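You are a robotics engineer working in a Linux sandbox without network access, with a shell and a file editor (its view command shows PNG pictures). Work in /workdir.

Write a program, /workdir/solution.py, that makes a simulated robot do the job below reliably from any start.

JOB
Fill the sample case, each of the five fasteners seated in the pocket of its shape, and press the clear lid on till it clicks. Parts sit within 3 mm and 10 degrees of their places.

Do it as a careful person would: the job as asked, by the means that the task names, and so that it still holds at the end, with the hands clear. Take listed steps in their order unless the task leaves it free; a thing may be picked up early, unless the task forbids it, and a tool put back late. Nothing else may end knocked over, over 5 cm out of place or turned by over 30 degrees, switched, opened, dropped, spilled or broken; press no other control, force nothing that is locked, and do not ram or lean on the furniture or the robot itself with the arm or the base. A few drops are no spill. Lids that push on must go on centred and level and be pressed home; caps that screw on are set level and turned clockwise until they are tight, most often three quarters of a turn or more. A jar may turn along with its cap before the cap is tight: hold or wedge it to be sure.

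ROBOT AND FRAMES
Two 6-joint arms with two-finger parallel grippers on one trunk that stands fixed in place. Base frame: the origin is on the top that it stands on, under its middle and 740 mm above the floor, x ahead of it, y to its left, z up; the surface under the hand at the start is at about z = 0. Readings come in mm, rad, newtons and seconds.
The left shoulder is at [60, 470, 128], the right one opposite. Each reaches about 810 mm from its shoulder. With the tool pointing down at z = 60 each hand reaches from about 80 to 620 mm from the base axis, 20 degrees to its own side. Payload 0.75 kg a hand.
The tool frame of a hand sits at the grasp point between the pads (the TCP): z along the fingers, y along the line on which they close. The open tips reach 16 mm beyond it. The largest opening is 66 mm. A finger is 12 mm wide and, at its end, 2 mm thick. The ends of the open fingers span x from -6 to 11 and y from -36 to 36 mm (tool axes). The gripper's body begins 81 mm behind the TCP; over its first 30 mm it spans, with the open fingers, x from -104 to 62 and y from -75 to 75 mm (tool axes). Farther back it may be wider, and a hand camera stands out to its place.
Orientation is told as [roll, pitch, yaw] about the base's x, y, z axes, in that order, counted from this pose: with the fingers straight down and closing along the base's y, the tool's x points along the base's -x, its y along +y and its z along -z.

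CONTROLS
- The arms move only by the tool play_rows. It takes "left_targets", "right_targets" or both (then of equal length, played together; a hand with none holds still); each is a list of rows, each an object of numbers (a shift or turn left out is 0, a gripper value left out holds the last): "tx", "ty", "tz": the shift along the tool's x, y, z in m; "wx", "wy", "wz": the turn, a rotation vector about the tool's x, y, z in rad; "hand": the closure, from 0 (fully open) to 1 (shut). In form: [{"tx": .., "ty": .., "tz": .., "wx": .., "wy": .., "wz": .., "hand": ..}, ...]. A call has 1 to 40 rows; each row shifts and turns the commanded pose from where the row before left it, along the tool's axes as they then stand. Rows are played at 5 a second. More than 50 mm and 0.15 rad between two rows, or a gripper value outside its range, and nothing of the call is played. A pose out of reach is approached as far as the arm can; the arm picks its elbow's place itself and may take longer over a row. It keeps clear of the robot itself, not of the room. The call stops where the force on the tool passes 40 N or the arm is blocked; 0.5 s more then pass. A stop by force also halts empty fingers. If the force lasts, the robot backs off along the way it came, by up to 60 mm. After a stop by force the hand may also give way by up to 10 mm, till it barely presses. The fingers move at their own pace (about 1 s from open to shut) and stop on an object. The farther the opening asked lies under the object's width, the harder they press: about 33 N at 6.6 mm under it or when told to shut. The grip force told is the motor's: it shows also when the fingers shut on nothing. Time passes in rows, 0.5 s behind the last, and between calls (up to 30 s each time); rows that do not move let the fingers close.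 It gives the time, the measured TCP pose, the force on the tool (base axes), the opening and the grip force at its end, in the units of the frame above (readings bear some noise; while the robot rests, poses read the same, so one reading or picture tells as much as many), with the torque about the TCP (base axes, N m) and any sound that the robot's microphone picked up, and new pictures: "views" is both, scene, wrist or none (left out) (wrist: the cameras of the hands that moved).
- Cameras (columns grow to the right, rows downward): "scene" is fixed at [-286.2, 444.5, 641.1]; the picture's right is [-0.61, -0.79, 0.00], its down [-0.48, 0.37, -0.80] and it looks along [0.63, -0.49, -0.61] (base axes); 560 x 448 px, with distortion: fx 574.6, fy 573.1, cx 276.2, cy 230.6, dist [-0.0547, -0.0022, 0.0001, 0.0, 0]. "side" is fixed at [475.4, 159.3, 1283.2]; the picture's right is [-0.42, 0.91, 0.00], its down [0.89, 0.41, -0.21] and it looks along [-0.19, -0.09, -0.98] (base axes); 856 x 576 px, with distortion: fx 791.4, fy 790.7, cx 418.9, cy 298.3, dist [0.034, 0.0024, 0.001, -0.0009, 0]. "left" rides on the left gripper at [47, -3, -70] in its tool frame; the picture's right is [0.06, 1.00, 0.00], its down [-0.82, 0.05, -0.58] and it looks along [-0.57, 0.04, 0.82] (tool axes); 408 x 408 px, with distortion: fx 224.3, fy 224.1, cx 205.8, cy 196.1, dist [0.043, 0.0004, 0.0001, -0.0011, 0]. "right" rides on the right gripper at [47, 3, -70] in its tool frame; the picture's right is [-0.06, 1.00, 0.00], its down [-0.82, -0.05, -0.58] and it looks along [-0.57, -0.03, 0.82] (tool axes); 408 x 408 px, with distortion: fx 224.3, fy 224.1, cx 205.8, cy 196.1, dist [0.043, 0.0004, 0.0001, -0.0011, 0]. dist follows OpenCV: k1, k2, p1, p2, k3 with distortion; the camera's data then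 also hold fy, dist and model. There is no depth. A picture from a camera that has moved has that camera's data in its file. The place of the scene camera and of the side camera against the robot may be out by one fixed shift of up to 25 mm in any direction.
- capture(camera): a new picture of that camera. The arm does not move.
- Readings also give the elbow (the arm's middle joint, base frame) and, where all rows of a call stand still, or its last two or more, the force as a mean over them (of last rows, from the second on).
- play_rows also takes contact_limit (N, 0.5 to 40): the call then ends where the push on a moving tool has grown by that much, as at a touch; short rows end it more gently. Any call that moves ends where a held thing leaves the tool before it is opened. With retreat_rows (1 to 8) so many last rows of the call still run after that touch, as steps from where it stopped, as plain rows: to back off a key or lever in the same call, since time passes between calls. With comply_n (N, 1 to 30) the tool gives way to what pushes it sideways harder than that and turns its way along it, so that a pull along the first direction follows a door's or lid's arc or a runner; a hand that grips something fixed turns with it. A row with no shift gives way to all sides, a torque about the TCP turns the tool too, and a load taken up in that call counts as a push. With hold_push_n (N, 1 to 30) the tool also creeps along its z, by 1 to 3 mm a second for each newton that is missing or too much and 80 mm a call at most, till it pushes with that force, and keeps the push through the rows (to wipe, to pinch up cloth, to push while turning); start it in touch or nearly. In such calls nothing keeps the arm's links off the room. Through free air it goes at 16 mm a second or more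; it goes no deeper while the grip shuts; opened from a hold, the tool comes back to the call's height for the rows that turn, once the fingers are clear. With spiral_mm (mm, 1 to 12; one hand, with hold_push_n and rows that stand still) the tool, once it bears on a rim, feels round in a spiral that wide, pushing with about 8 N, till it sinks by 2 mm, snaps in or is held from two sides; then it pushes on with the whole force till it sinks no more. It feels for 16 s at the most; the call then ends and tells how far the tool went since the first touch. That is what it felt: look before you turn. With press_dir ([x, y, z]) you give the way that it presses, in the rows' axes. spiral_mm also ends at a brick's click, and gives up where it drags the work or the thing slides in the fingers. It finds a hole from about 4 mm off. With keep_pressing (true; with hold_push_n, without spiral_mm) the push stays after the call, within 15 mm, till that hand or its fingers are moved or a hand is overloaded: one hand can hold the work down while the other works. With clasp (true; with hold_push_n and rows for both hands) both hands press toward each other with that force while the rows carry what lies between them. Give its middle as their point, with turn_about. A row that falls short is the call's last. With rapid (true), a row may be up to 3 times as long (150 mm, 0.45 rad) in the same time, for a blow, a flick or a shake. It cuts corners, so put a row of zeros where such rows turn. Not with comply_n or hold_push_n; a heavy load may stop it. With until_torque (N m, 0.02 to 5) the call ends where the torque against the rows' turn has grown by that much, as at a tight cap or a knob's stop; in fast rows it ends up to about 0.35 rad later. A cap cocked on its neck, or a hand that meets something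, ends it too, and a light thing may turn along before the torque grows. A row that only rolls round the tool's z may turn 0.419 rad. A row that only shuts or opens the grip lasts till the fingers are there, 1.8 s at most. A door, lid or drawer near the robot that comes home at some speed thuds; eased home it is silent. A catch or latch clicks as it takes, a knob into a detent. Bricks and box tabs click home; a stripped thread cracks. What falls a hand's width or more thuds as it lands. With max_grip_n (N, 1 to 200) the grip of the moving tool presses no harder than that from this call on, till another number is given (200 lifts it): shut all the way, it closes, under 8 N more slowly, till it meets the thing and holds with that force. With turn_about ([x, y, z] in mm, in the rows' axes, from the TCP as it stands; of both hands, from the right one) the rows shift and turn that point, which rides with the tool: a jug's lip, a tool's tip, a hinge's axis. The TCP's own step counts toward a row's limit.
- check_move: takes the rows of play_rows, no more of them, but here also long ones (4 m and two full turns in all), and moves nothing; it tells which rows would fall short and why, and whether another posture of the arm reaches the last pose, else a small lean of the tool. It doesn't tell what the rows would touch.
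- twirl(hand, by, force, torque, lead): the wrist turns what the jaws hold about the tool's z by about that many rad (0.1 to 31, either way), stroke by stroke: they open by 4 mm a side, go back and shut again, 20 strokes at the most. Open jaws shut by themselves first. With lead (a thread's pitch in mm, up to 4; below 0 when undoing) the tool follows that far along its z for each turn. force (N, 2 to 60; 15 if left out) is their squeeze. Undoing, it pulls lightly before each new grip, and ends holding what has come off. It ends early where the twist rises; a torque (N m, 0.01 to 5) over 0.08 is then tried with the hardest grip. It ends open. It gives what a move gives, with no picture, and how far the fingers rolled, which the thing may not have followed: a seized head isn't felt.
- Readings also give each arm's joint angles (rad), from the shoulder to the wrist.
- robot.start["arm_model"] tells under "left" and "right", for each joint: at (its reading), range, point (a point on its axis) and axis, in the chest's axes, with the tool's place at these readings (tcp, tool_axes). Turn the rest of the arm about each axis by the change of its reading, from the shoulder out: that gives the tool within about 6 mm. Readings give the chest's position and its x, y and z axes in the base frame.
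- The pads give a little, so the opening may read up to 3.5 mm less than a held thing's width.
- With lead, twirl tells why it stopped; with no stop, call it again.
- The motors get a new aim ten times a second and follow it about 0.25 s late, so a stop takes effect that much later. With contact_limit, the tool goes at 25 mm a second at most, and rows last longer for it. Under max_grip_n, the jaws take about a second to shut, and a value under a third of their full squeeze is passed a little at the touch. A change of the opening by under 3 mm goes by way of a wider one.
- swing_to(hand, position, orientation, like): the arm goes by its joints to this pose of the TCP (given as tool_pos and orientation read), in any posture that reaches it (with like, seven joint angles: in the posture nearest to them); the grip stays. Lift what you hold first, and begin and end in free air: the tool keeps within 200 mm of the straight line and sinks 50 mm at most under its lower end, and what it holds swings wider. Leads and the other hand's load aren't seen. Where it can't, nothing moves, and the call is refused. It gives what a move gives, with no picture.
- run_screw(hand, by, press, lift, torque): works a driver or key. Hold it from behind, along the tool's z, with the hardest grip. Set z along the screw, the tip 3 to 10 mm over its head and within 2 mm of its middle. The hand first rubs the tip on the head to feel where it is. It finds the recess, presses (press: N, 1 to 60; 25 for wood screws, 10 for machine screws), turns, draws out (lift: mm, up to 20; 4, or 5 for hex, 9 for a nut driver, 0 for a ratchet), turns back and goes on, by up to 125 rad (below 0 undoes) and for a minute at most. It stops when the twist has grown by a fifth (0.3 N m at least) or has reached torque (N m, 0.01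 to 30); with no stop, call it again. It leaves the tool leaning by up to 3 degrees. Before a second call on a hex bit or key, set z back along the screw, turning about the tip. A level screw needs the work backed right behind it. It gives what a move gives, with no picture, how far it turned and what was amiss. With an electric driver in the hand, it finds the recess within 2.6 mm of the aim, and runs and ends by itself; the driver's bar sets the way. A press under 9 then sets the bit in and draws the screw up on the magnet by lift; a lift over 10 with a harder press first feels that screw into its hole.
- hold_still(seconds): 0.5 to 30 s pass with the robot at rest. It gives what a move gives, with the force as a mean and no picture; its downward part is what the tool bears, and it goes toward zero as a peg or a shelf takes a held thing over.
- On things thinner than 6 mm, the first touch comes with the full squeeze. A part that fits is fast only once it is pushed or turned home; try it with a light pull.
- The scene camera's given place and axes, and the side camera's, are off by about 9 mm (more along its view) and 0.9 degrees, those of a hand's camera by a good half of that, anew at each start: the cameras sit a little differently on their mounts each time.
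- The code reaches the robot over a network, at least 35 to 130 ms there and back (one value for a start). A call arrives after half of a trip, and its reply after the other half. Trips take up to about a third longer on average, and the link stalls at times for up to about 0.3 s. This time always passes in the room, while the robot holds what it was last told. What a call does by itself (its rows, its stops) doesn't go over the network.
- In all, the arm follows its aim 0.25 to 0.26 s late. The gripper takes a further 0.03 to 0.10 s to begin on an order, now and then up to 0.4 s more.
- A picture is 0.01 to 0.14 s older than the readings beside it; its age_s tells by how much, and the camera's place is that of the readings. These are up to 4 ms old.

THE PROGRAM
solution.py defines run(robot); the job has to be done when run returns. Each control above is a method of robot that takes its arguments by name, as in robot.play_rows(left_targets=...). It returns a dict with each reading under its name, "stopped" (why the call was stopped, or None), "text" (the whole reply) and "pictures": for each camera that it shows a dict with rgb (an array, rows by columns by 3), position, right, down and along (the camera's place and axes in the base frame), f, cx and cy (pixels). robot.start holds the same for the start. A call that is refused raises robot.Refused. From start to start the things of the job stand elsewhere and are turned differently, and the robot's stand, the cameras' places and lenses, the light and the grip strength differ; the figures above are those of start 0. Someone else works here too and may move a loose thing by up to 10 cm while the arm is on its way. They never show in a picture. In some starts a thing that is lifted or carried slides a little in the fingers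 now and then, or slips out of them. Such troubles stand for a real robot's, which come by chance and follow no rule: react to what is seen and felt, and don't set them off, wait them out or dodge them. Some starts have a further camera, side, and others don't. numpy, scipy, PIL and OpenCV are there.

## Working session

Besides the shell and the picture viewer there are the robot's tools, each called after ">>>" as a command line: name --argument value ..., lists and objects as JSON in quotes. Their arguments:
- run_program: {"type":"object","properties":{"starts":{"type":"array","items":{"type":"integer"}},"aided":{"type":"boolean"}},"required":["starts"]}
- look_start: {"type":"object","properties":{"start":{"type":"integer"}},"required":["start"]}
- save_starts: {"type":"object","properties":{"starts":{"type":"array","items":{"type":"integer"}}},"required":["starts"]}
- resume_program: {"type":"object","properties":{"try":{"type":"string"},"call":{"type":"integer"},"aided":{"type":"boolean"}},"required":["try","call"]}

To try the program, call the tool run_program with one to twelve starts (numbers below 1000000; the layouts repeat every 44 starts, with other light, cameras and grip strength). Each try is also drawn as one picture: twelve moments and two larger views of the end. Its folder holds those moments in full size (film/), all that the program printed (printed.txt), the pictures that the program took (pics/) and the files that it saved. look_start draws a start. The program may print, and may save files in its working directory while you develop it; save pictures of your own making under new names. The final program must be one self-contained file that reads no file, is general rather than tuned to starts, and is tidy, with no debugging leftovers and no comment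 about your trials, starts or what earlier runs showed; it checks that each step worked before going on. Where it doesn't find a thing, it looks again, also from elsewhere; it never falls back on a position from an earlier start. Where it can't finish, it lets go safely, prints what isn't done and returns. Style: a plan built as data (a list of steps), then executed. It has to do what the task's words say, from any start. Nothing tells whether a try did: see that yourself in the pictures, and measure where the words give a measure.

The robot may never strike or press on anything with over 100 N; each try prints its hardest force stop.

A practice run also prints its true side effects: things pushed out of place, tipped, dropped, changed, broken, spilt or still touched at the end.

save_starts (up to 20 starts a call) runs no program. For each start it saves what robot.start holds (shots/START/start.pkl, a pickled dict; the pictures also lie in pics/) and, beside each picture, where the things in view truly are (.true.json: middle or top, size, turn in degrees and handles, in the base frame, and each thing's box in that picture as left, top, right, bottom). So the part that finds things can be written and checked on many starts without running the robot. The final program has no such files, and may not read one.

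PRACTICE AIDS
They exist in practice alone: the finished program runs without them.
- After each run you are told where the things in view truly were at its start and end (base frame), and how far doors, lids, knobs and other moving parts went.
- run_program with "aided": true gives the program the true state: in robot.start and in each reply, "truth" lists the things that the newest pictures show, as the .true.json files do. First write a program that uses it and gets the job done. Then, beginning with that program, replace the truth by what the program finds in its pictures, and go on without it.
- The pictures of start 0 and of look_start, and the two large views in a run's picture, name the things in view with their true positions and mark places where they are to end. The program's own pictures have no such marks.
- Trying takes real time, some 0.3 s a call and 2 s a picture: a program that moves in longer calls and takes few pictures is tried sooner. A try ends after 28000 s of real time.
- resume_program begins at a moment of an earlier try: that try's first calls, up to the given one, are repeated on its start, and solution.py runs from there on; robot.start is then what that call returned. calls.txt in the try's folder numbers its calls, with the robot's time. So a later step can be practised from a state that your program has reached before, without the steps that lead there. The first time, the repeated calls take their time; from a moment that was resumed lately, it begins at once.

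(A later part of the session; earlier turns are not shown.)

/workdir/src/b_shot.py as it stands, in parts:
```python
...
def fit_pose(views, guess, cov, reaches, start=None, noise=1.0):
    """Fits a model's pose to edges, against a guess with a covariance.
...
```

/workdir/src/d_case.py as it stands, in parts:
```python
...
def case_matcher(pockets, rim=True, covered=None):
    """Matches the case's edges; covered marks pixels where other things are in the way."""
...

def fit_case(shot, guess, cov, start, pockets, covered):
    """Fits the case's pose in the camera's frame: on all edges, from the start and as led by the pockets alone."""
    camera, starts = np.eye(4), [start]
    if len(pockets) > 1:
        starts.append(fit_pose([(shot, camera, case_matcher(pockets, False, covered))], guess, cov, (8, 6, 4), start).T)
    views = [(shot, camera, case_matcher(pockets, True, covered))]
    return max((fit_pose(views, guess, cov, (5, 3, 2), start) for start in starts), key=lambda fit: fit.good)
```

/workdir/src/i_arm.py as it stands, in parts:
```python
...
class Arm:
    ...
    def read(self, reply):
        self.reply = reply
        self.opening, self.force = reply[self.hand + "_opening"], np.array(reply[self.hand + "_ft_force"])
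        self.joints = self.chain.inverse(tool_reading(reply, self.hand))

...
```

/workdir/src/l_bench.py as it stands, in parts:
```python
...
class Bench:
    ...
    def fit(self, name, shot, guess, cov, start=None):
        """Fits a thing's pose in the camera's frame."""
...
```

```bash
cd /workdir; cat src/j_room.py src/k_spot.py src/l_bench.py
```

```text
# ---------------------------------------------------------------- room for the arms

BODY = np.array([(x, y, z) for x in np.linspace(-104, 62, 7) for y in np.linspace(-75, 75, 6) for z in (-81, -140)]
                + [(x, y, -64) for x in (35, 62) for y in (-20, 20)])
ELBOW_ROOM = 122.0
TALL = 125.0


def finger_points(opening):
    return np.array([(x, side * (opening / 2 + y), TIP_Z - back)
                     for back in (0, 10, 22, 38, 60) for side in (-1, 1)
                     for x in (-1.1 - 0.37 * back, 8.7 + 0.2 * back) for y in (0.1 * back, 2.2 + 0.43 * back)])


class Room:
    """What stands about, as upright prisms, and how hard a pose is for an arm among them."""

    def __init__(self, world):
        self.world = world
        self.tall = []
        self.fixed = [(disc(48, 12), 95.0), (disc(24, 12), 2000.0)]
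        for chain in world.chains.values():
            self.fixed += [(disc(98, 12) + chain.shoulder[:2], 14.0), (disc(60, 12) + chain.shoulder[:2], 175.0)]

    def prisms(self, without=()):
        out = self.fixed + [(outline, TALL) for outline in self.tall]
        for name, T in self.world.poses.items():
            for outline, top in SOLIDS[name] if name not in without else ():
                out.append((apply(T, at_height(outline, 0.0))[:, :2], T[2, 3] + top))
        return out

    @staticmethod
    def gap(points, prisms):
        return min(np.maximum(outside(outline, points), points[:, 2] - top).min() for outline, top in prisms)

    def clearance(self, tool, opening, prisms, load=None):
        """The least gap between the hand, with the points of its load, and the prisms."""
        body = apply(tool, BODY)
        points = np.r_[body, apply(tool, finger_points(opening))]
        if load is not None:
            points = np.r_[points, apply(tool, load)]
        return min(self.gap(points, prisms), body[:, 2].min() - 12)

    @staticmethod
    def strain(arm, joints, spare=0.12):
        """What a posture costs; no end of it near a joint's limit or where a wall beside the robot might be met."""
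        if joints is None:
            return np.inf
        chain = arm.chain
        margins = np.minimum(joints - chain.limits[:, 0], chain.limits[:, 1] - joints)
        frames = chain.frames(joints)
        tool = frames[-1] @ chain.tool
        stretch = np.linalg.norm(apply(tool, chain.wrist_in_tool) - chain.shoulder)
        upper_arm = apply(frames[1], chain.shoulder + [(-20, -45, 300), (-20, 45, 300)])
        outward = np.abs(np.r_[upper_arm, apply(tool, BODY)][:, 1]).max() - abs(chain.shoulder[1])
        if margins.min() < spare or joints[4] < 2.5 * spare or stretch > 604 - 60 * spare or outward > ELBOW_ROOM + 6 - 50 * spare:
            return np.inf
        return (max(stretch - 510, 0) / 45) ** 2 + (max(0.4 - margins.min(), 0) / 0.3) ** 2 + (max(0.8 - joints[4], 0) / 0.4) ** 2

    def cost(self, arm, tool, opening, prisms, ample=12.0):
        strain = self.strain(arm, arm.solve(tool))
        if strain == np.inf:
            return strain
        gap = self.clearance(tool, opening, prisms)
        return np.inf if gap < 0.2 * ample else strain + (2.5 * max(1 - gap / ample, 0)) ** 2

    def route(self, arm, goal):
        """A path of joints to a pose: up, across above what is in the way, and down. None where there is none."""
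        prisms = self.prisms([arm.load])
        load = None if arm.load is None else apply(arm.load_pose, HULLS[arm.load])
        start, opening = arm.tool, max(arm.opening, FULL_OPENING * (load is None))
        lowest = [apply(T, finger_points(opening) if load is None else load)[:, 2].min() for T in (start, goal)]
        for height in (68, 100, 150, 210):
            above = [shift(z=max(height - low, 0)) @ T for low, T in zip(lowest, (start, goal))]
            up, down = arm.line(start, above[0]), arm.line(above[1], goal)
            if up is None or down is None:
                continue
            for corners in self.ways_across(arm, up[-1], down[0]):
                across = self.kept_up(arm, corners, min(T[2, 3] for T in above))
                gaps = [self.clearance(arm.world.true_tool(arm.hand, q), opening, prisms, load) for q in across]
                if min(gaps) >= min(18.0, gaps[0] - 2, gaps[-1] - 2) and all(self.strain(arm, q, 0.02) < np.inf for q in across[1:]):
                    return np.r_[up, across[1:-1], down]
        return None

    @staticmethod
    def ways_across(arm, start, end):
        """The direct way, and ways round by an easy posture."""
        yield [start, end]
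        for waist in ((start[0] + end[0]) / 2, 0.7):
            yield [start, np.array([waist, 0.1, 1.55, 0.0, 1.5, (start[5] + end[5]) / 2]), end]

    @staticmethod
    def kept_up(arm, corners, height):
        """A fine path through corners, raised where the tool would sink under a height."""
        path = [corners[0]]
        for a, b in zip(corners, corners[1:]):
            for q in np.linspace(a, b, 2 + int((np.abs(b - a) / (0.06, 0.08, 0.1, 0.2, 0.2, 0.25)).max()))[1:]:
                tool = arm.world.true_tool(arm.hand, q)
                raised = arm.solve(shift(z=max(height - tool[2, 3], 0)) @ tool)
                path.append(q if raised is None or np.abs(raised - q).max() > 1 else raised)


# ---------------------------------------------------------------- spotting things in a whole picture

CARDBOARD = np.array([165.0, 128.0, 91.0])
WAYS = disc(1.0, 32)


def hue_mask(image, colour):
    """The pixels that have about a colour's hue and at least half of its saturation."""
    smooth = cv2.GaussianBlur(image, (0, 0), 0.7)
    chroma = np.linalg.norm(smooth - smooth.mean(2, keepdims=True), axis=2)
    saturation = np.linalg.norm(colour - colour.mean()) / colour.mean()
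    return (tint(smooth, colour) > np.cos(11 * DEG) * chroma) & (chroma > 0.48 * saturation * smooth.mean(2) + 0.03)


def blobs(mask, least):
    """The convex hulls of a mask's patches of at least so many pixels."""
    contours, _ = cv2.findContours(mask.astype(np.uint8), cv2.RETR_EXTERNAL, cv2.CHAIN_APPROX_SIMPLE)
    return [cv2.convexHull(c)[:, 0].astype(float) for c in contours if cv2.contourArea(c) >= least]


def extents(pixels):
    return (pixels @ WAYS.T).max(0)


def poses_filling(part, shot, hull, floor_at):
    """Poses at which a part fills a blob, each with the misfit of the outlines as a share of its size, best first."""
    wanted, middle = extents(hull) + 0.5, hull.mean(0)
    height = part.corners[:, 2].mean()
    place = shot.on_plane(middle, height)[0]
    floor = floor_at(place[:2])
    place, found = shot.on_plane(middle, floor + height)[0], []
    for yaw in np.arange(0, max(part.period, 0.1), 7.5 * DEG):
        T = flat(place[0], place[1], yaw, floor)
        for _ in range(2):
            gap = wanted - extents(shot.project(apply(inv(shot.pose) @ T, part.corners)))
            slide = 2 * gap @ WAYS / len(WAYS)
            T = shift(*np.diff(shot.on_plane([middle, middle + slide], floor + height), axis=0)[0]) @ T
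        rest = gap - WAYS @ slide
        found.append((np.hypot(rest.std(), 0.5 * rest.mean()) / (wanted.mean() + 3), T))
    return sorted(found, key=lambda item: item[0])


def spot_part(part, shot, mask, floor_at):
    """For each blob that might be the part: its poses, best first. The likeliest blob comes first."""
    found = []
    for hull in blobs(mask & ~shot.hidden, 12):
        place = shot.on_plane(hull.mean(0), part.corners[:, 2].mean())[0]
        radius = extents(hull).mean() * apply(inv(shot.pose), place)[2] / shot.focal[0]
        if 0.55 < 2 * radius / part.size.mean() < 2.0 and -80 < place[0] < 720 and abs(place[1]) < 620:
            found.append(poses_filling(part, shot, hull, floor_at))
    return sorted((poses for poses in found if poses[0][0] < 0.2), key=lambda poses: poses[0][0])


def spot(name, shot, around, floor_at):
    """Poses in the base frame that a thing might have in a picture, each with its misfit, in groups by place."""
    if name == "case":
        T, score = search_case(shot, flat(*around[:2, 3]), (260, 260), np.arange(0, 360, 6) * DEG, 4.0)
        found = [search_case(shot, T @ turn(z=flip), (8, 8), np.arange(-4, 4.1, 1.0) * DEG) for flip in (0, np.pi)]
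        found = sorted(((0.15 * (1 - score), T) for T, score in found), key=lambda item: item[0])
        return [found] if score > 0.2 else []
    image = balanced(shot, around)
    if name == "lid":
        return spot_part(HANDLE, shot, cv2.GaussianBlur(image.max(2), (0, 0), 0.7) < 0.6, lambda xy: 0.0)
    return spot_part(PARTS[name], shot, hue_mask(image, PARTS[name].colour), floor_at)


def tall_things(shots):
    """Outlines on the table that hold the cartons: the places that no picture shows to be free of them."""
    step = 10.0
    grid = np.stack(np.meshgrid(np.arange(0, 900, step), np.arange(-700, 700, step)), -1)
    covered, free = np.zeros((2,) + grid.shape[:2], bool)
    for shot in shots:
        mask = hue_mask(balanced(shot, flat(*shot.pose[:2, 3])), CARDBOARD) & ~shot.hidden
        filled = np.zeros(mask.shape, np.uint8)
        for hull in blobs(cv2.morphologyEx(mask.astype(np.uint8), cv2.MORPH_OPEN, np.ones((3, 3))), 900):
            cv2.fillConvexPoly(filled, hull.astype(np.int32), 1)
        pixels = shot.project(apply(inv(shot.pose), at_height(grid, 0.0)))
        seen, brown = shot.shows(pixels, 3), sample(cv2.dilate(filled, np.ones((5, 5))), pixels) > 0
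        covered |= seen & brown
        free |= seen & ~brown & (sample(shot.grey, pixels) > 0.45 * np.median(shot.grey[~shot.hidden]))
    return [grid[0, 0] + step * hull for hull in blobs(covered & ~free, 20)]


# ---------------------------------------------------------------- keeping track of the things

THINGS = ("case", "lid", *PARTS)
PERIODS = {"case": 2 * np.pi, "lid": np.pi, **{name: part.period for name, part in PARTS.items()}}
LEAST_SHARE = {"case": 0.6, "lid": 0.4, **dict.fromkeys(PARTS, 0.65)}
LOOK_FROM = {"case": 270.0, "lid": 260.0, **dict.fromkeys(PARTS, 190.0)}
SLANT = 14 * DEG
SIGHT = np.array([-np.sin(SLANT), 0.0, np.cos(SLANT)])
SURVEY = [(260, 330), (260, 30), (420, 180), (130, 230), (430, 420), (380, -120), (140, -120), (180, 460), (300, -330)]


def aligned(T, like, period):
    """Of the poses that look the same, the one that is turned most nearly like another."""
    off = wrap(yaw_of(like) - yaw_of(T))
    return T @ turn(z=off - wrap(off, period) if period else off)


def levelled(T, z):
    return flat(T[0, 3], T[1, 3], yaw_of(T), z)


def distinct(poses, period, most=3):
    """The best few of a blob's poses that differ in their turn."""
    out = []
    for misfit, T in poses:
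        if misfit < 2 * poses[0][0] + 0.02 and all(abs(wrap(yaw_of(T) - yaw_of(U), period)) > 20 * DEG for U in out):
            out.append(T)
    return out[:most]


class Bench:
    """The arms and the things on the table, as the hands' cameras tell of them."""

    def __init__(self, robot):
        self.world = World({hand: Chain(robot.start, hand) for hand in HANDS}, (*THINGS, "guess"))
        self.poses = self.world.poses
        self.room = Room(self.world)
        self.arms = [Arm(robot, hand, self.world) for hand in HANDS]
        self.seated = {}
        self.wide_shots = []

    # ------------------------------------------------------------ getting about

    def make_way(self, arm):
        """Parks the other arm on its own side."""
        for other in self.arms:
            if other is not arm:
                self.park(other)

    def park(self, arm):
        side = np.sign(arm.chain.shoulder[1])
        if arm.tool[1, 3] * side < 340 or arm.tool[2, 3] < 170:
            self.travel(arm, pose(DOWN, arm.chain.shoulder + (310, -50 * side, 110)))

    def travel(self, arm, goal, pace=42.0):
        path = self.room.route(arm, goal)
        if path is None:
            raise Trouble("no free way for the arm")
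        arm.follow(path, pace, None if arm.load else FULL_OPENING)

    def viewpoints(self, arm, target, distance, prisms):
        """Tool poses whose camera looks at a point, each with its cost."""
        heading = np.arctan2(*(target - arm.chain.shoulder)[1::-1])
        for yaw in np.arange(-150, 181, 30) * DEG:
            for lean in np.array([-15, 0, 15, 30]) * DEG:
                rot = (turn(z=heading + yaw) @ pose(DOWN) @ turn(y=-lean))[:3, :3]
                tool = pose(rot, target - rot @ (inv(arm.mount)[:3, 3] + distance * SIGHT))
                cost = self.room.cost(arm, tool, FULL_OPENING, prisms, 35.0)
                if cost < np.inf:
                    sight = target - np.linspace(60, distance, 8)[:, None] * (rot @ SIGHT)
                    cost += 5 * (self.room.gap(sight, prisms) < 12) + ((SLANT + lean) / (32 * DEG)) ** 2
                    yield cost + 0.3 * np.abs(arm.solve(tool) - arm.joints).max(), tool

    def look_at(self, xy, distance, arms=None, unlike=None):
        """Takes a picture of a place; with unlike, with the hand turned otherwise than in that pose."""
        target, prisms = np.r_[xy, 10.0], self.room.prisms()
        options = [(cost + (arm is not self.arms[0]), arm, tool) for arm in arms or self.arms
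                   for cost, tool in self.viewpoints(arm, target, distance, prisms)
                   if unlike is None or np.linalg.norm(to_vector(inv(unlike) @ tool)[3:]) > 75 * DEG]
        for _, arm, tool in sorted(options, key=lambda option: option[0])[:12]:
            path = self.room.route(arm, tool)
            if path is not None:
                self.make_way(arm)
                if arm.allows(path, FULL_OPENING):
                    arm.follow(path, 42.0, None if arm.load else FULL_OPENING)
                    return arm, arm.look()
        return None, None

    # ------------------------------------------------------------ reading pictures

    def floor_at(self, xy):
        for name, outline, top in (("lid", LID, LID_TOP), ("case", BLOCK, CASE_TOP - 2)):
            if name in self.poses and outside(outline, apply(inv(self.poses[name]), np.r_[xy, 0.0])) < 0:
                return self.poses[name][2, 3] + top
        return 0.0

    def fit(self, name, shot, guess, cov, start=None):
        """Fits a thing's pose in the camera's frame."""
        start = guess if start is None else start
        image = balanced(shot, levelled(shot.pose @ start, 0.0))
        if name == "case":
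            chroma = np.ptp(cv2.GaussianBlur(image, (0, 0), 1.0), axis=2)
            coloured = cv2.dilate((chroma > 0.16).astype(np.uint8), np.ones((7, 7))) > 0
            return fit_case(shot, guess, cov, start, [part for part in POCKETS if part not in self.seated], coloured)
        match = lid_matcher(shot) if name == "lid" else part_matcher(PARTS[name], image)
        return fit_pose([(shot, np.eye(4), match)], guess, cov, (8, 5, 3, 2), start)

    def expect(self, name, arm, shot):
        return self.world.expect(name, arm.hand, shot.joints, arm.mount)

    def learn(self, expected, fit):
        self.world.learn(expected, fit)
        for name, place in self.seated.items():
            self.poses[name] = self.poses["case"] @ place

    def track(self, name, arm, shot):
        """Refines the pose of a thing that shows where it is expected."""
        expected = self.expect(name, arm, shot)
        fit = self.fit(name, shot, *expected[:2])
        if fit.share >= LEAST_SHARE[name] and fit.good >= 15:
            self.learn(expected, fit)
            return True
        return False

    def observe(self, name, arm, shot):
        """Finds a thing anywhere in a picture and takes in its pose."""
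        fits = []
        for poses in spot(name, shot, self.poses[name], self.floor_at)[:3]:
            for T in distinct(poses, PERIODS[name] or 1.0):
                self.world.put("guess", aligned(T, self.poses[name], PERIODS[name]), 6.0, 8.0)
                fits.append((self.fit(name, shot, *self.expect("guess", arm, shot)[:2]), self.poses.pop("guess")))
        fit, T = max(fits, key=lambda item: item[0].share * min(item[0].good, 60), default=(None, None))
        if fit is None or fit.share < LEAST_SHARE[name]:
            return False
        guess, cov, _ = self.expect(name, arm, shot)
        off = to_vector(inv(guess) @ fit.T)
        if off @ np.linalg.solve(cov + fit.cov, off) > 30:
            self.world.put(name, levelled(shot.pose @ fit.T, T[2, 3]))
        expected = self.expect(name, arm, shot)
        self.learn(expected, self.fit(name, shot, *expected[:2], fit.T))
        return True

    # ------------------------------------------------------------ searching

    def sweep(self, names):
        """Takes wide pictures of one stretch of the table after another; gives what each shows of these things."""
        for xy in SURVEY:
            arm, shot = self.look_at(xy, 380.0)
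            if shot is not None:
                self.wide_shots.append((arm, shot))
                yield {name: [poses[0] for poses in spot(name, shot, flat(*xy), self.floor_at)[:2]] for name in names}

    def survey(self):
        best = {}
        for count, sightings in enumerate(self.sweep(THINGS), 1):
            for name, found in sightings.items():
                if found and found[0][0] < best.get(name, np.inf):
                    best[name] = found[0][0]
                    self.world.put(name, found[0][1], 30.0, 40.0)
            if count >= 2 and len(best) == len(THINGS):
                break
        self.map_tall_things()

    def map_tall_things(self):
        for arm, shot in self.wide_shots:
            shot.pose = self.world.true_tool(arm.hand, shot.joints) @ inv(arm.mount)
        self.room.tall = tall_things([shot for _, shot in self.wide_shots])

    def look_for(self, name, arms=None, unlike=None):
        arm, shot = self.look_at(self.poses[name][:2, 3], LOOK_FROM[name], arms, unlike)
        return arm if shot is not None and self.observe(name, arm, shot) else None

    def find(self, name):
        """Sees a thing from near by, where it was last or anywhere else; gives the arm that saw it."""
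        arm = name in self.poses and self.look_for(name)
        if arm:
            return arm
        for sightings in self.sweep([name]):
            for _, T in sightings[name]:
                self.world.put(name, T, 30.0, 40.0)
                arm = self.look_for(name)
                if arm:
                    return arm
        self.poses.pop(name, None)
        raise Trouble(f"the {name} is nowhere to be seen")

    def tune(self, arm):
        """Learns what an arm's readings are out by from the case, seen from different sides."""
        for unlike in (False, True):
            if not self.look_for("case", [arm], arm.tool if unlike else None):
                self.find("case")
        self.map_tall_things()
```

```bash
cd /workdir; cat src/m_grips.py src/n_job.py; cat dev/mk.sh dev/devlib.py dev/lib.py dev/rec.py dev/show.py; cat dev/e13.py dev/e15.py; cat dev/t31.py dev/t43.py
```

```text
# ---------------------------------------------------------------- choosing how to take hold

# For each thing: the hand's turn against it, the width between the pads, and how much worse that hold is.
GRIPS = {
    "buckle": [(0, 31.8, 0.0), (180, 31.8, 0.0), (90, 49.8, 0.5), (270, 49.8, 0.5)],
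    "cube": [(angle, 19.0, 0.0) for angle in range(0, 360, 90)],
    "two-hole": [(0, 19.9, 0.0), (180, 19.9, 0.0), (90, 35.8, 3.0), (270, 35.8, 3.0)],
    "ball": [(angle, 19.0, 0.0) for angle in range(0, 360, 30)],
    "wheel": [(90, 33.4, 0.0), (270, 33.4, 0.0)],
    "lid": [(0, 13.7, 0.0), (180, 13.7, 0.0)],
}
LEANS = np.array([0, 10, -10, 20, -20, 30, -30, 40]) * DEG
HOVER = 65.0


class Hold:
    """A way for an arm to hold a thing: the tool's pose in the thing's frame."""

    def __init__(self, name, arm, angle, width, lean, cost):
        self.arm, self.width, self.cost = arm, width, cost
        self.opening = min(width + 17, FULL_OPENING)
        self.tips = LID_TOP + 3.0 if name == "lid" else 5.0
        height = self.tips + 4 * np.cos(lean) + 5 * abs(np.sin(lean))
        self.tool = shift(z=height) @ turn(z=angle * DEG) @ pose(DOWN) @ turn(y=-lean) @ shift(-PAD_X, 0, 4 - TIP_Z)


def places(name):
    """The poses in the case's frame at which a thing is home."""
    home = shift(z=PLATE_TOP) if name == "lid" else shift(*POCKETS[name][0], POCKET_FLOOR)
    return [home @ turn(z=yaw) for yaw in np.arange(0, 2 * np.pi - 0.01, PERIODS[name] or 30 * DEG)]


class Chooser:
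    """Ranks the ways to bring a thing home, or to where it can be taken better."""

    def __init__(self, bench, name):
        self.bench, self.name, self.room = bench, name, bench.room
        self.prisms = self.room.prisms([name])
        self.beside_case = self.room.prisms([name, "case"] + list(bench.seated) * (name == "lid"))

    def cost(self, hold, at, prisms):
        """What it costs to come straight down to a thing at this pose."""
        tool = at @ hold.tool
        return max(self.room.cost(hold.arm, tool, hold.opening, prisms),
                   self.room.strain(hold.arm, hold.arm.solve(shift(z=HOVER + 5) @ tool)))

    def holds(self, at, arms):
        out = []
        for arm in arms:
            for angle, width, worse in GRIPS[self.name]:
                for lean in LEANS:
                    hold = Hold(self.name, arm, angle, width, lean, worse + (lean / (20 * DEG)) ** 2)
                    hold.cost += self.cost(hold, at, self.beside_case if at[2, 3] > 5 else self.prisms)
                    out.append(hold)
        return sorted((hold for hold in out if hold.cost < np.inf), key=lambda hold: hold.cost)

    def homes(self, hold):
        """The thing's places in the case for a hold, each with its cost; better where the camera faces the case."""
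        case = self.bench.poses["case"]
        for place in places(self.name):
            cost = self.cost(hold, case @ place, self.beside_case)
            ahead = apply(place @ hold.tool, (-45.0, 0.0, 0.0))
            if cost < np.inf:
                yield cost + (self.name != "lid") * max(outside(BLOCK, ahead) + 10, 0) / 40, place

    def straight_home(self, at, arms):
        """(cost, hold, place), cheapest first."""
        ways = [(hold.cost + cost + (hold.arm.hand == "right"), hold, place)
                for hold in self.holds(at, arms)[:40] for cost, place in self.homes(hold)]
        return sorted(ways, key=lambda way: way[0])


# ---------------------------------------------------------------- the job

class Job(Bench):

    def choose(self, name):
        for cost, hold, place in Chooser(self, name).straight_home(self.poses[name], self.arms)[:8]:
            return hold, place
        raise Trouble(f"no way to take the {name}")

    def see_load(self, arm, shot, slide=0.4, twist=1.0):
        """Refits where the load sits in the hand; False if it doesn't show there."""
        fit = self.fit(arm.load, shot, arm.mount @ arm.load_pose, spread(slide, twist))
        self.last_fit = fit
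        if fit.share >= LEAST_SHARE[arm.load]:
            arm.load_pose = inv(arm.mount) @ fit.T
        return fit.share >= LEAST_SHARE[arm.load]

    def pick(self, name, hold):
        arm, planned = hold.arm, self.poses[name]
        self.make_way(arm)
        self.travel(arm, shift(z=HOVER) @ planned @ hold.tool)
        if not self.observe(name, arm, arm.look()):
            raise Trouble(f"the {name} has gone")

        def goal(height):
            return levelled(self.poses[name], self.poses[name][2, 3] + height) @ hold.tool

        tips = np.array([PAD_X, 0.0, TIP_Z])
        above = SOLIDS[name][-1][1] - hold.tips + 9
        arm.move(goal(above), 15.0, hold.opening)
        if not self.track(name, arm, arm.look()):
            raise Trouble(f"the {name} has gone")
        arm.sink(goal(0.0), tips, 20.0)
        arm.set_fingers(0.0)
        if not -4.5 < arm.opening - hold.width < 2.5:
            raise Trouble(f"the fingers missed the {name}")
        lying = inv(arm.tool) @ self.poses[name]
        squared = inv(hold.tool)
        arm.load, arm.load_pose = name, pose(squared[:3, :3], (lying[0, 3], 0.0, lying[2, 3]))
        if not self.see_load(arm, arm.look(), (1.5, 1.5, 0.3), (2.0, 2.0, 3.0)):
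            raise Trouble(f"the {name} doesn't show in the hand")
        del self.poses[name]


#!/bin/bash
# experiment build: library + recorder + given file
cat /workdir/src/[a-y]_*.py /workdir/dev/devlib.py /workdir/dev/$1 > /workdir/solution.py
import pickle, time
class Rec:
    """Records every call and reply (pictures without pixels) for offline replay."""
    def __init__(s,robot):
        s.robot=robot; s.start=robot.start; s.Refused=robot.Refused; s.log=[]; s.notes=[]; s.last=robot.start; s.truth={}
        s.note_truth(robot.start)
    def note_truth(s,r):
        for t in r.get('truth') or []: s.truth[t['name']]=t
    def __getattr__(s,name):
        def call(**kw):
            try: r=getattr(s.robot,name)(**kw)
            except s.Refused as e:
                s.log.append((name,kw,str(e))); raise
            s.log.append((name,kw,dict(r))); s.note_truth(r)
            if 'time' in r: s.last=r
            return r
        return call
    def save(s):
        pickle.dump(dict(start=dict(s.start),log=s.log,notes=s.notes),open('rec.pkl','wb'))
TN={'sample case':'case','two-hole stopper':'two-hole','ball stopper':'ball','wheel stopper':'wheel','strap buckle':'buckle','cube stopper':'cube','case lid':'lid'}
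def vs_truth(rec,poses):
    out=[]
    for k,t in rec.truth.items():
        n=TN.get(k)
        if n:
            if n not in poses: out.append(n+':none'); continue
            T=poses[n]; out.append('%s:(%.0f,%.0f,%.0f°)'%(n,T[0,3]-t['centre'][0],T[1,3]-t['centre'][1],wrap(yaw_of(T)-t['yaw']*DEG,PERIODS[n] or .01)/DEG))
    return ' '.join(sorted(out))
import sys, glob, pickle, os
sys.path.insert(0,'/workdir/dev')
from common import load
from mont import mont
for _f in sorted(glob.glob('/workdir/src/[a-y]_*.py')): exec(compile(open(_f).read(),_f,'exec'))
np.set_printoptions(precision=2,suppress=True,linewidth=170)
def tool_of(r,h): return pose(Rotation.from_euler('xyz',r[h+'_orientation']).as_matrix()@DOWN,r[h+'_tool_pos'])
def true_pose(t): return flat(t['centre'][0],t['centre'][1],t['yaw']*DEG)
def draw(sh,pts,scale=3,gamma=.7,cols=((0,0,255),(0,255,0),(255,255,0),(255,0,255))):
    im=cv2.resize((255*(sh.rgb[...,::-1]/255)**gamma).astype(np.uint8),None,fx=scale,fy=scale,interpolation=cv2.INTER_CUBIC)
    for u,c in zip(pts,cols):
        for q in u: cv2.circle(im,tuple(int(v) for v in np.rint(np.clip(q,-50,2000)*scale+(scale-1)/2)),1,c,-1)
    return im
def mount_of(start,h):
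    sh=Shot(start['pictures'][h]); G=inv(sh.pose)@tool_of(start,h)
    return calibrate_mount([(sh,start[h+'_opening'])],G).T
def wshot(r,h,M):
    sh=Shot(r['pictures'][h]); sh.pose=tool_of(r,h)@inv(M); sh.hidden=finger_mask(sh,M,r[h+'_opening']); return sh
from lib import *
exec(open('/workdir/dev/devlib.py').read())
def rec(run): return pickle.load(open(f'/workdir/runs/{run}/rec.pkl','rb'))
def pics(R):
    return [(i+1,h,p) for i,(n,kw,r) in enumerate(R['log']) if isinstance(r,dict) for h,p in (r.get('pictures') or {}).items()]
def bgr(p,g=.7): return (255*(p['rgb'][...,::-1]/255)**g).astype(np.uint8)
class Replay:
    """Feeds recorded replies back to a program; raises EOFError when the calls differ or run out."""
    class Refused(Exception): pass
    def __init__(s,R,strict=True): s.start=R['start']; s.log=R['log']; s.i=0; s.strict=strict
    def __getattr__(s,name):
        def call(**kw):
            if s.i>=len(s.log): raise EOFError('end')
            n,k,r=s.log[s.i]
            if n!=name or (s.strict and set(k)!=set(kw)): raise EOFError(f'call {s.i+1}: {n} {list(k)} vs {name} {list(kw)}')
            s.i+=1
            if isinstance(r,str): raise s.Refused(r)
            return r
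        return call
def aims(R,h):
    """(call, aims per row, joints after) by dead reckoning"""
    C=Chain(R['start'],h); T=tool_reading(R['start'],h); out=[]
    for i,(n,kw,r) in enumerate(R['log']):
        if n=='play_rows' and h+'_targets' in kw:
            qs=[]
            for row in kw[h+'_targets']:
                T=T@from_vector(np.array([row.get(k,0) for k in ('tx','ty','tz','wx','wy','wz')])*[1000,1000,1000,1,1,1]); qs.append(C.inverse(T))
            out.append((i+1,np.array(qs),C.inverse(tool_reading(r,h)),r))
            if r['stopped']: T=tool_reading(r,h)
    return C,out
from rec import *
import sys
R=rec(sys.argv[1]); P=pics(R)
a=int(sys.argv[2]) if len(sys.argv)>2 else 0; b=int(sys.argv[3]) if len(sys.argv)>3 else 10**9
ims=[]
for i,h,p in P:
    if a<=i<=b:
        im=bgr(p,.7).copy(); cv2.putText(im,'%d %s'%(i,h[0]),(5,20),0,.7,(0,0,255),2); ims.append(im)
n=3 if len(ims)<=9 else 4
ims=ims[-12:]
while len(ims)%n: ims.append(ims[0]*0)
cv2.imwrite('/workdir/view/a.png',np.vstack([np.hstack(ims[i:i+n]) for i in range(0,len(ims),n)]))
def run(robot):
    R=Rec(robot); J=Job(R); rng=np.random.default_rng(1); out=open('exp.txt','w')
    def P(*a): print(*a,file=out,flush=True)
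    np.set_printoptions(precision=2,suppress=True,linewidth=170)
    def vec(T): v=to_vector(T); return np.r_[v[:3],v[3:]/DEG]
    def extra(r): return [l for l in r['text'].split('\n') if not l.startswith(('left','right','chest','time'))]
    try:
        J.survey(); J.tune(J.arms[0])
        for n in ('cube','buckle','two-hole','wheel','ball','lid'):
            for k in range(3):
                J.find(n); hold,place=J.choose(n); arm=hold.arm
                try: J.pick(n,hold); break
                except Trouble as e:
                    P(n,'trouble',e,arm.opening); arm.set_fingers(66); arm.load=None; arm.glide(shift(z=60)@arm.tool)
            P(n,'picked t=%.0f'%R.last['time'],len(R.log),arm.opening,vec(hold.tool@arm.load_pose),J.last_fit.share,J.last_fit.good)
            entry=CASE_TOP-place[2,3]
            def goal(h,d=np.eye(4)): return J.poses['case']@shift(z=h)@place@d@inv(arm.load_pose)
            def off(): return vec(inv(J.poses['case']@place)@arm.tool@arm.load_pose)
            def look(tag):
                sh=arm.look(); before=off(); a=J.see_load(arm,sh); f=J.last_fit; b=J.track('case',arm,sh)
                P('  ',len(R.log),tag,a,b,'%.2f'%f.share,'pred',before,'seen',off(),'F',arm.reply[arm.hand+'_ft_force']); return sh
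            J.travel(arm,goal(HOVER)); look('hover')
            for k,rad in enumerate((1.2,2.0,0.0) if n!='lid' else (2.0,)):
                arm.move(goal(entry+16)); look('16')
                a=rng.uniform(0,6.28); d=shift(rad*np.cos(a),rad*np.sin(a))
                arm.sink(goal(entry+2,d),arm.load_pose[:3,3],20.); look('near')
                t=R.last['time']; st=arm.send([arm.aim]*3,hold_push_n=8,spiral_mm=4); P(' spiral',st,extra(arm.reply),'%.1f s'%(R.last['time']-t),off())
                J.world.loosen('case',1.0,0.5); look('down'); arm.aim=arm.joints
                if k<2 and n!='lid': arm.move(shift(z=40)@arm.tool); P('  up d',1000*(arm.aim-arm.joints))
            if n=='lid':
                for f in (15,22,30):
                    st=arm.send([arm.aim]*12,hold_push_n=f); P(' push',f,st,extra(arm.reply),off(),arm.reply['left_ft_force']); look('push')
            arm.set_fingers(hold.opening); arm.load=None; arm.glide(shift(z=40)@arm.tool,10); arm.look()
            if n!='lid': J.seated[n]=place
            J.poses[n]=J.poses['case']@place
        J.look_at(J.poses['case'][:2,3],270)
    finally: R.save()
def run(robot):
    R=Rec(robot); J=Job(R); arm=J.arms[0]; out=open('exp.txt','w'); rng=np.random.default_rng(0)
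    np.set_printoptions(precision=2,suppress=True,linewidth=170,formatter={'float':lambda v:'%5.1f'%v})
    def P(*a): print(*a,file=out,flush=True)
    J.make_way(arm); pt=np.array([PAD_X,0,TIP_Z+5.])
    try:
      for r in (330,520):
        az=-50*DEG
        goal=shift(60+r*np.cos(az),470+r*np.sin(az),85)@turn(z=az+.5)@pose(DOWN)
        def M(): m=arm.miss(goal,pt); return np.r_[rotation((0,0,-az))@m[:3],100*m[3]]
        for mode,j,amp in (('still',0,0),('q5',5,.002),('q5',5,.015),('q4',4,.003),('q3',3,.003),('q0',0,.002),('q2',2,.004)):
            J.travel(arm,shift(z=60)@goal)
            arm.move(shift(z=22)@goal); arm.move(shift(z=8)@goal,6); arm.lower(goal,pt)
            P(r,mode,amp,M(),1000*(arm.aim-arm.joints))
            e=np.eye(6)[j]*amp
            for k in range(5):
                arm.send([arm.aim+e,arm.aim-e]*(1 if k<2 else 4)+[arm.aim]); P('           ',M(),1000*(arm.aim-arm.joints))
    finally: R.save()
from lib import *
import json,time
exec(open('/workdir/dev/devlib.py').read())
class Fake:
    def __init__(s,st): s.start=st
def bench(s):
    d,th=load(s); B=Bench(Fake(d))
    for k,t in th.items():
        if k in TN: B.world.put(TN[k],true_pose(t))
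    tr=th['scrap tray']['centre']; dx,dy=tr[0]-335,tr[1]+280
    B.room.tall=[apply(flat(655+dx,150+dy,-93*DEG),at_height(oblong(90,65,1),0))[:,:2],apply(flat(645+dx,420+dy,-88*DEG),at_height(oblong(110,75,1),0))[:,:2]]
    return B
if __name__=='__main__':
  for s in range(44):
    B=bench(s); line=''
    for n in (*PARTS,'lid'):
        c=Chooser(B,n); w=c.straight_home(B.poses[n],B.arms)
        if w and w[0][0]<4: line+=' %s %s%.0f'%(n[:2],w[0][1].arm.hand[0],w[0][0])
        else:
            h=c.holds(B.poses[n],B.arms)
            line+=' [%s %s pick %s]'%(n,'%s%.1f'%(w[0][1].arm.hand[0],w[0][0]) if w else 'none','%s%.1f'%(h[0].arm.hand[0],h[0].cost) if h else 'NONE')
    print(s,line)
from t31 import *
B=bench(14); c=Chooser(B,'cube'); arm=B.arms[0]
names=['pole','mast','b1','b2','b3','b4','cart1','cart2']+[n for n in B.poses if n!='cube' for _ in SOLIDS[n]]
for ang,lean in ((0,-30),(0,-20),(0,-25),(90,10),(90,20),(90,25),(90,30),(180,20),(180,30),(270,-20),(270,-30)):
        h=Hold('cube',arm,ang,19,lean*DEG,0); T=B.poses['cube']@h.tool
        body=apply(T,BODY); fing=apply(T,finger_points(h.opening))
        print(ang,lean,[(n,round(B.room.gap(body,[p])),round(B.room.gap(fing,[p]))) for n,p in zip(names,c.prisms) if min(B.room.gap(body,[p]),B.room.gap(fing,[p]))<15])
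import cv2
d,th=load(14)
ims=[cv2.resize(d['pictures'][k]['rgb'][...,::-1],None,fx=s,fy=s,interpolation=cv2.INTER_CUBIC) for k,s in (('scene',2),)]
cv2.imwrite('/workdir/view/a.png',ims[0]); print(list(d['pictures']))
```

View /workdir/start0/pics/000_side.png

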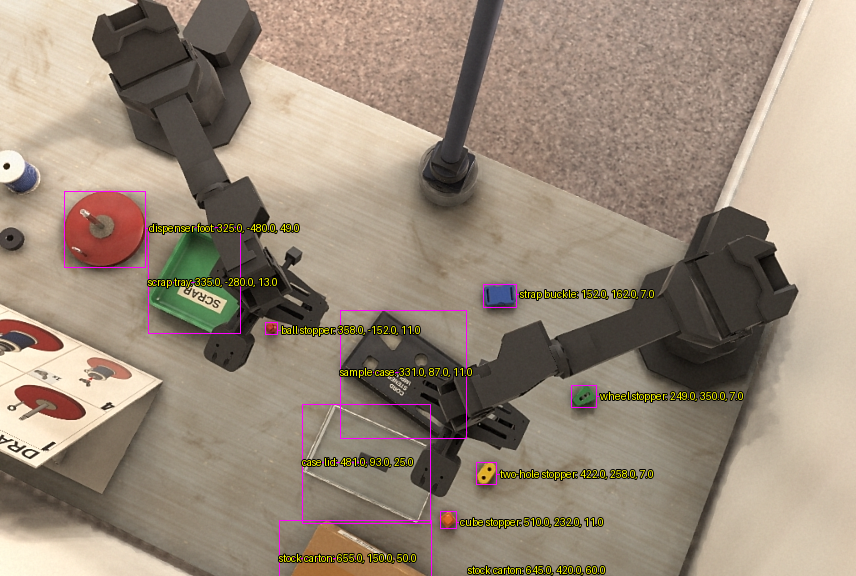

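```bash
cd /workdir; ls runs | tail -12; cat runs/017_start2/exp.txt | tail -30; ls runs/017_start2; cat shots/0/pics/000_side.true.json 2>/dev/null | head -c 3000
```

```text
012_start14
013_start2
014_start39
014_start40
015_start39
016_start2
017_start2
018_start39
019_start39
020_start3
021_start39
022_start39
right_finger_force: 0.2
right_joint angles: [0.143, -0.157, 0.0, 1.717, 0.019, 1.58, 0.143]
right_elbow: [71.9, -468.2, 433.9]
left joints allow a turn about the tool's z of: [2.443, -3.491]
chest position: [0.2, -0.2, 128.0]
chest axes: [[1.0, 0.0, 0.0003], [0.0, 1.0, 0.0003], [-0.0003, -0.0003, 1.0]]
   63 20 True False 0.88 pred [ 3.22  2.45 11.37 -2.12  1.01  0.8 ] seen [ 3.19  2.43 11.41 -2.12  1.03  0.81] F [-6.6, 2.0, 20.9]
time: 86.0
left_tool_pos: [376.0, 430.0, 70.6]
left_orientation: [0.042, 0.014, -0.633]
left_ft_force: [-8.6, 4.5, 31.9]
left_mean force: [-7.68, 3.76, 30.92]
left_wrist_torque: [-0.38, 0.59, 0.14]
left_opening: 14.2
left_finger_force: 33.4
left_joint angles: [0.154, 0.007, 0.0, 2.115, -0.052, 1.012, -0.452]
left_elbow: [121.0, 461.0, 427.9]
right_tool_pos: [368.7, -422.1, 237.3]
right_orientation: [0.019, 0.0, 0.0]
right_ft_force: [0.9, 0.2, 0.4]
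right_mean force: [0.64, 0.19, 0.0]
right_wrist_torque: [0.0, 0.01, -0.02]
right_opening: 66.0
right_finger_force: 0.1
right_joint angles: [0.143, -0.157, 0.0, 1.717, 0.019, 1.58, 0.143]
right_elbow: [71.9, -468.2, 433.9]
left joints allow a turn about the tool's z of: [2.618, -3.491]
chest position: [0.2, -0.2, 128.0]
chest axes: [[1.0, 0.0, 0.0004], [0.0, 1.0, 0.0004], [-0.0004, -0.0004, 1.0]]
   65 30 True False 0.58 pred [ 5.07  5.02 10.24 -1.82  0.4   1.11] seen [ 5.62  5.    9.85 -2.63 -0.28  1.18] F [-8.3, 3.9, 32.4]
calls.txt
exp.txt
film
film.png
pics
printed.txt
rec.pkl
solution.py
{"time_s": 0.0, "things": [{"name": "sample case", "centre": [331.0, 87.0, 11.0], "size": [200.0, 118.0, 21.0], "yaw": -101.0, "tilt": 0, "foot_top_z": [0.0, 21.0], "box": [340, 310, 466, 438]}, {"name": "two-hole stopper", "centre": [422.0, 258.0, 7.0], "size": [36.0, 20.0, 14.0], "yaw": 169.0, "tilt": 0, "foot_top_z": [0.0, 14.0], "box": [476, 462, 496, 484]}, {"name": "ball stopper", "centre": [358.0, -152.0, 11.0], "size": [19.0, 19.0, 21.0], "yaw": 45.0, "tilt": 0, "foot_top_z": [0.0, 21.0], "box": [265, 322, 277, 334]}, {"name": "wheel stopper", "centre": [249.0, 350.0, 7.0], "size": [34.0, 28.0, 14.0], "yaw": -31.0, "tilt": 0, "foot_top_z": [0.0, 14.0], "box": [571, 385, 596, 407]}, {"name": "strap buckle", "centre": [152.0, 162.0, 7.0], "size": [50.0, 32.0, 13.0], "yaw": -61.0, "tilt": 0, "foot_top_z": [0.0, 13.0], "box": [483, 284, 516, 307]}, {"name": "cube stopper", "centre": [510.0, 232.0, 11.0], "size": [19.0, 19.0, 21.0], "yaw": 61.0, "tilt": 0, "foot_top_z": [0.0, 21.0], "box": [440, 511, 456, 528]}, {"name": "case lid", "centre": [481.0, 93.0, 25.0], "size": [193.0, 111.0, 50.0], "yaw": -89.0, "tilt": 0, "foot_top_z": [0.0, 50.0], "box": [302, 404, 430, 523]}, {"name":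 "scrap tray", "centre": [335.0, -280.0, 13.0], "size": [140.0, 140.0, 25.0], "yaw": -90.0, "tilt": 0, "foot_top_z": [0.0, 25.0], "box": [148, 227, 240, 333]}, {"name": "stock carton", "centre": [655.0, 150.0, 50.0], "size": [180.0, 120.0, 100.0], "yaw": -93.0, "tilt": 0, "foot_top_z": [0.0, 100.0], "box": [279, 520, 431, 600]}, {"name": "stock carton", "centre": [645.0, 420.0, 60.0], "size": [220.0, 140.0, 120.0], "yaw": -88.0, "tilt": 0, "foot_top_z": [0.0, 120.0], "box": [468, 584, 508, 600]}, {"name": "dispenser foot", "centre": [325.0, -480.0, 49.0], "size": [130.0, 130.0, 98.0], "yaw": -90.0, "tilt": 0, "foot_top_z": [0.0, 98.0], "box": [64, 191, 145, 267]}]}
```

```bash
cd /workdir/dev; python3 show.py 017_start2 40 70
```

```text
(no output)
```

View /workdir/view/a.png

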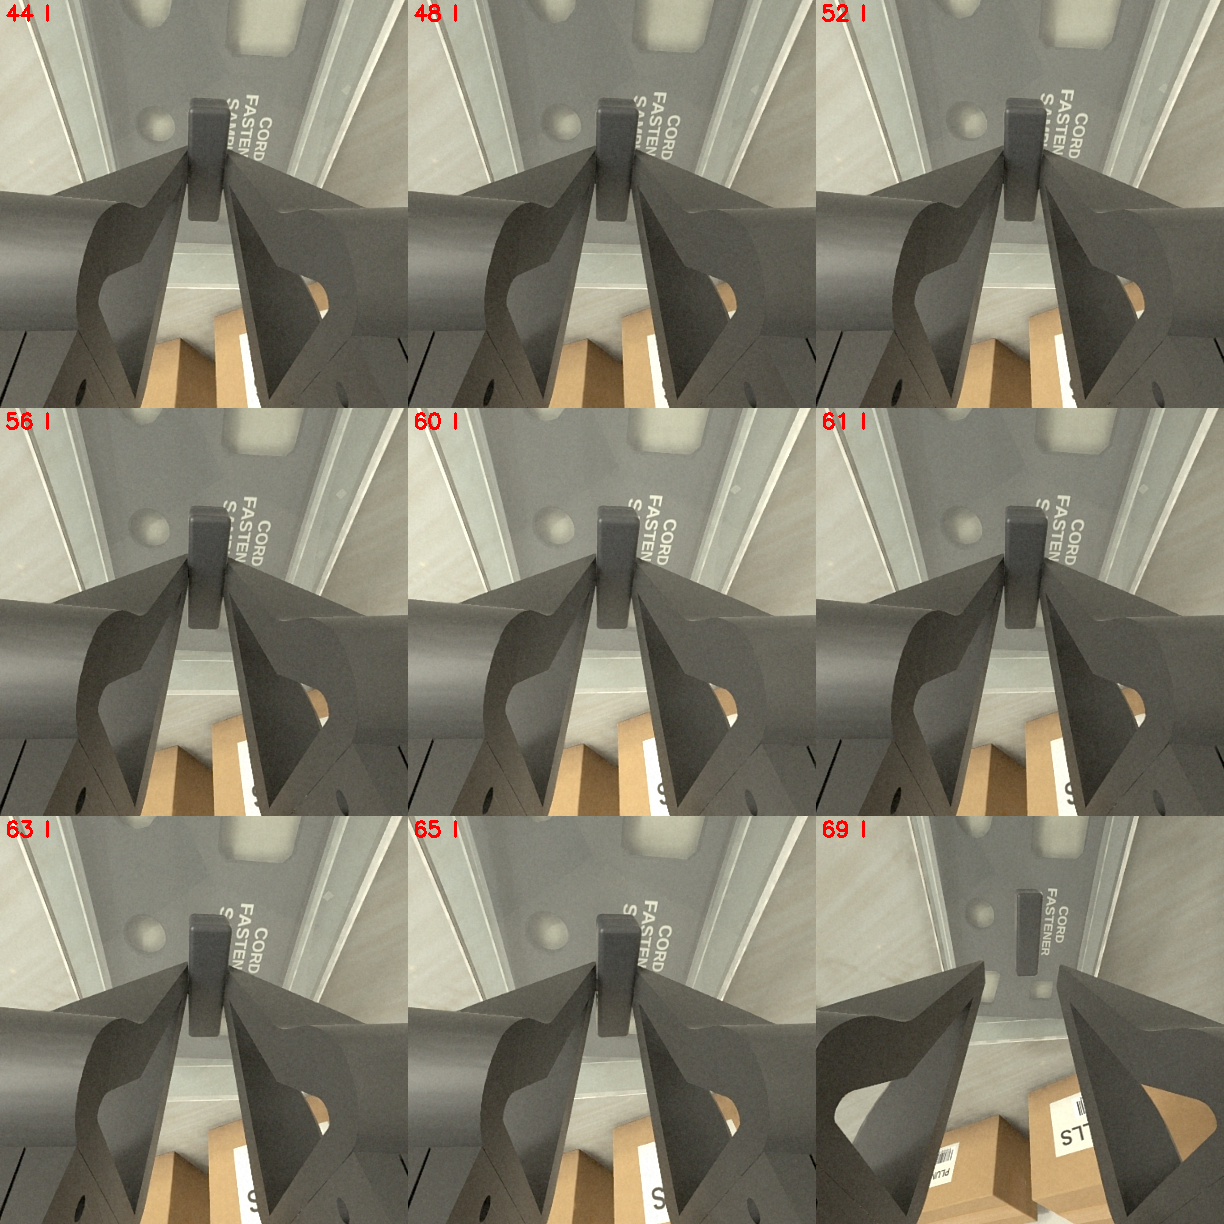

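```bash
cd /workdir; python3 - <<'E'
import re
def sub(f,a,b,n=1):
    s=open(f).read(); assert a in s,(f,a); open(f,'w').write(s.replace(a,b,n))
sub('src/j_room.py','''BODY = np.array([(x, y, z) for x in np.linspace(-104, 62, 7) for y in np.linspace(-75, 75, 6) for z in (-81, -140)]
                + [(x, y, -64) for x in (35, 62) for y in (-20, 20)])
''','''def box_points(*spans):
    return np.stack(np.meshgrid(*(np.linspace(a, b, 2 + int((b - a) / 32)) for a, b in spans)), -1).reshape(-1, 3)


# The gripper behind its fingers: the rail, the stalk behind it, the camera and the wrist.
BODY = np.r_[box_points((-36, 30), (-75, 75), (-111, -81)), box_points((-104, -36), (-26, 26), (-140, -81)),
             box_points((30, 62), (-20, 20), (-90, -60)), box_points((-45, 45), (-45, 45), (-142, -111))]
''')
sub('src/d_case.py','''def fit_case(shot, guess, cov, start, pockets, covered):
    """Fits the case's pose in the camera's frame: on all edges, from the start and as led by the pockets alone."""
    camera, starts = np.eye(4), [start]
    if len(pockets) > 1:
        starts.append(fit_pose([(shot, camera, case_matcher(pockets, False, covered))], guess, cov, (8, 6, 4), start).T)
    views = [(shot, camera, case_matcher(pockets, True, covered))]
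    return max((fit_pose(views, guess, cov, (5, 3, 2), start) for start in starts), key=lambda fit: fit.good)
''','''def fit_case(shot, guess, cov, start, pockets, covered, filling):
    """Fits the case's pose in the camera's frame: from the start, and as led by its pockets and their filling alone."""
    led = fit_pose(shot, [case_matcher(pockets, False, covered), *filling], guess, cov, (8, 6, 4), start)
    matchers = [case_matcher(pockets, True, covered), *filling]
    return max((fit_pose(shot, matchers, guess, cov, (5, 3, 2), T) for T in (start, led.T)), key=lambda fit: fit.good)
''')
E
grep -n "fit_pose" src/*.py
```

```text
src/b_shot.py:102:def fit_pose(views, guess, cov, reaches, start=None, noise=1.0):
src/c_fingers.py:57:    return fit_pose(views, given, cov, (8, 6, 4, 3, 2), given @ shift(*shifts[score.argmax()]), noise=0.6)
src/d_case.py:95:    led = fit_pose(shot, [case_matcher(pockets, False, covered), *filling], guess, cov, (8, 6, 4), start)
src/d_case.py:97:    return max((fit_pose(shot, matchers, guess, cov, (5, 3, 2), T) for T in (start, led.T)), key=lambda fit: fit.good)
src/l_bench.py:106:        return fit_pose([(shot, np.eye(4), match)], guess, cov, (8, 5, 3, 2), start)
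```

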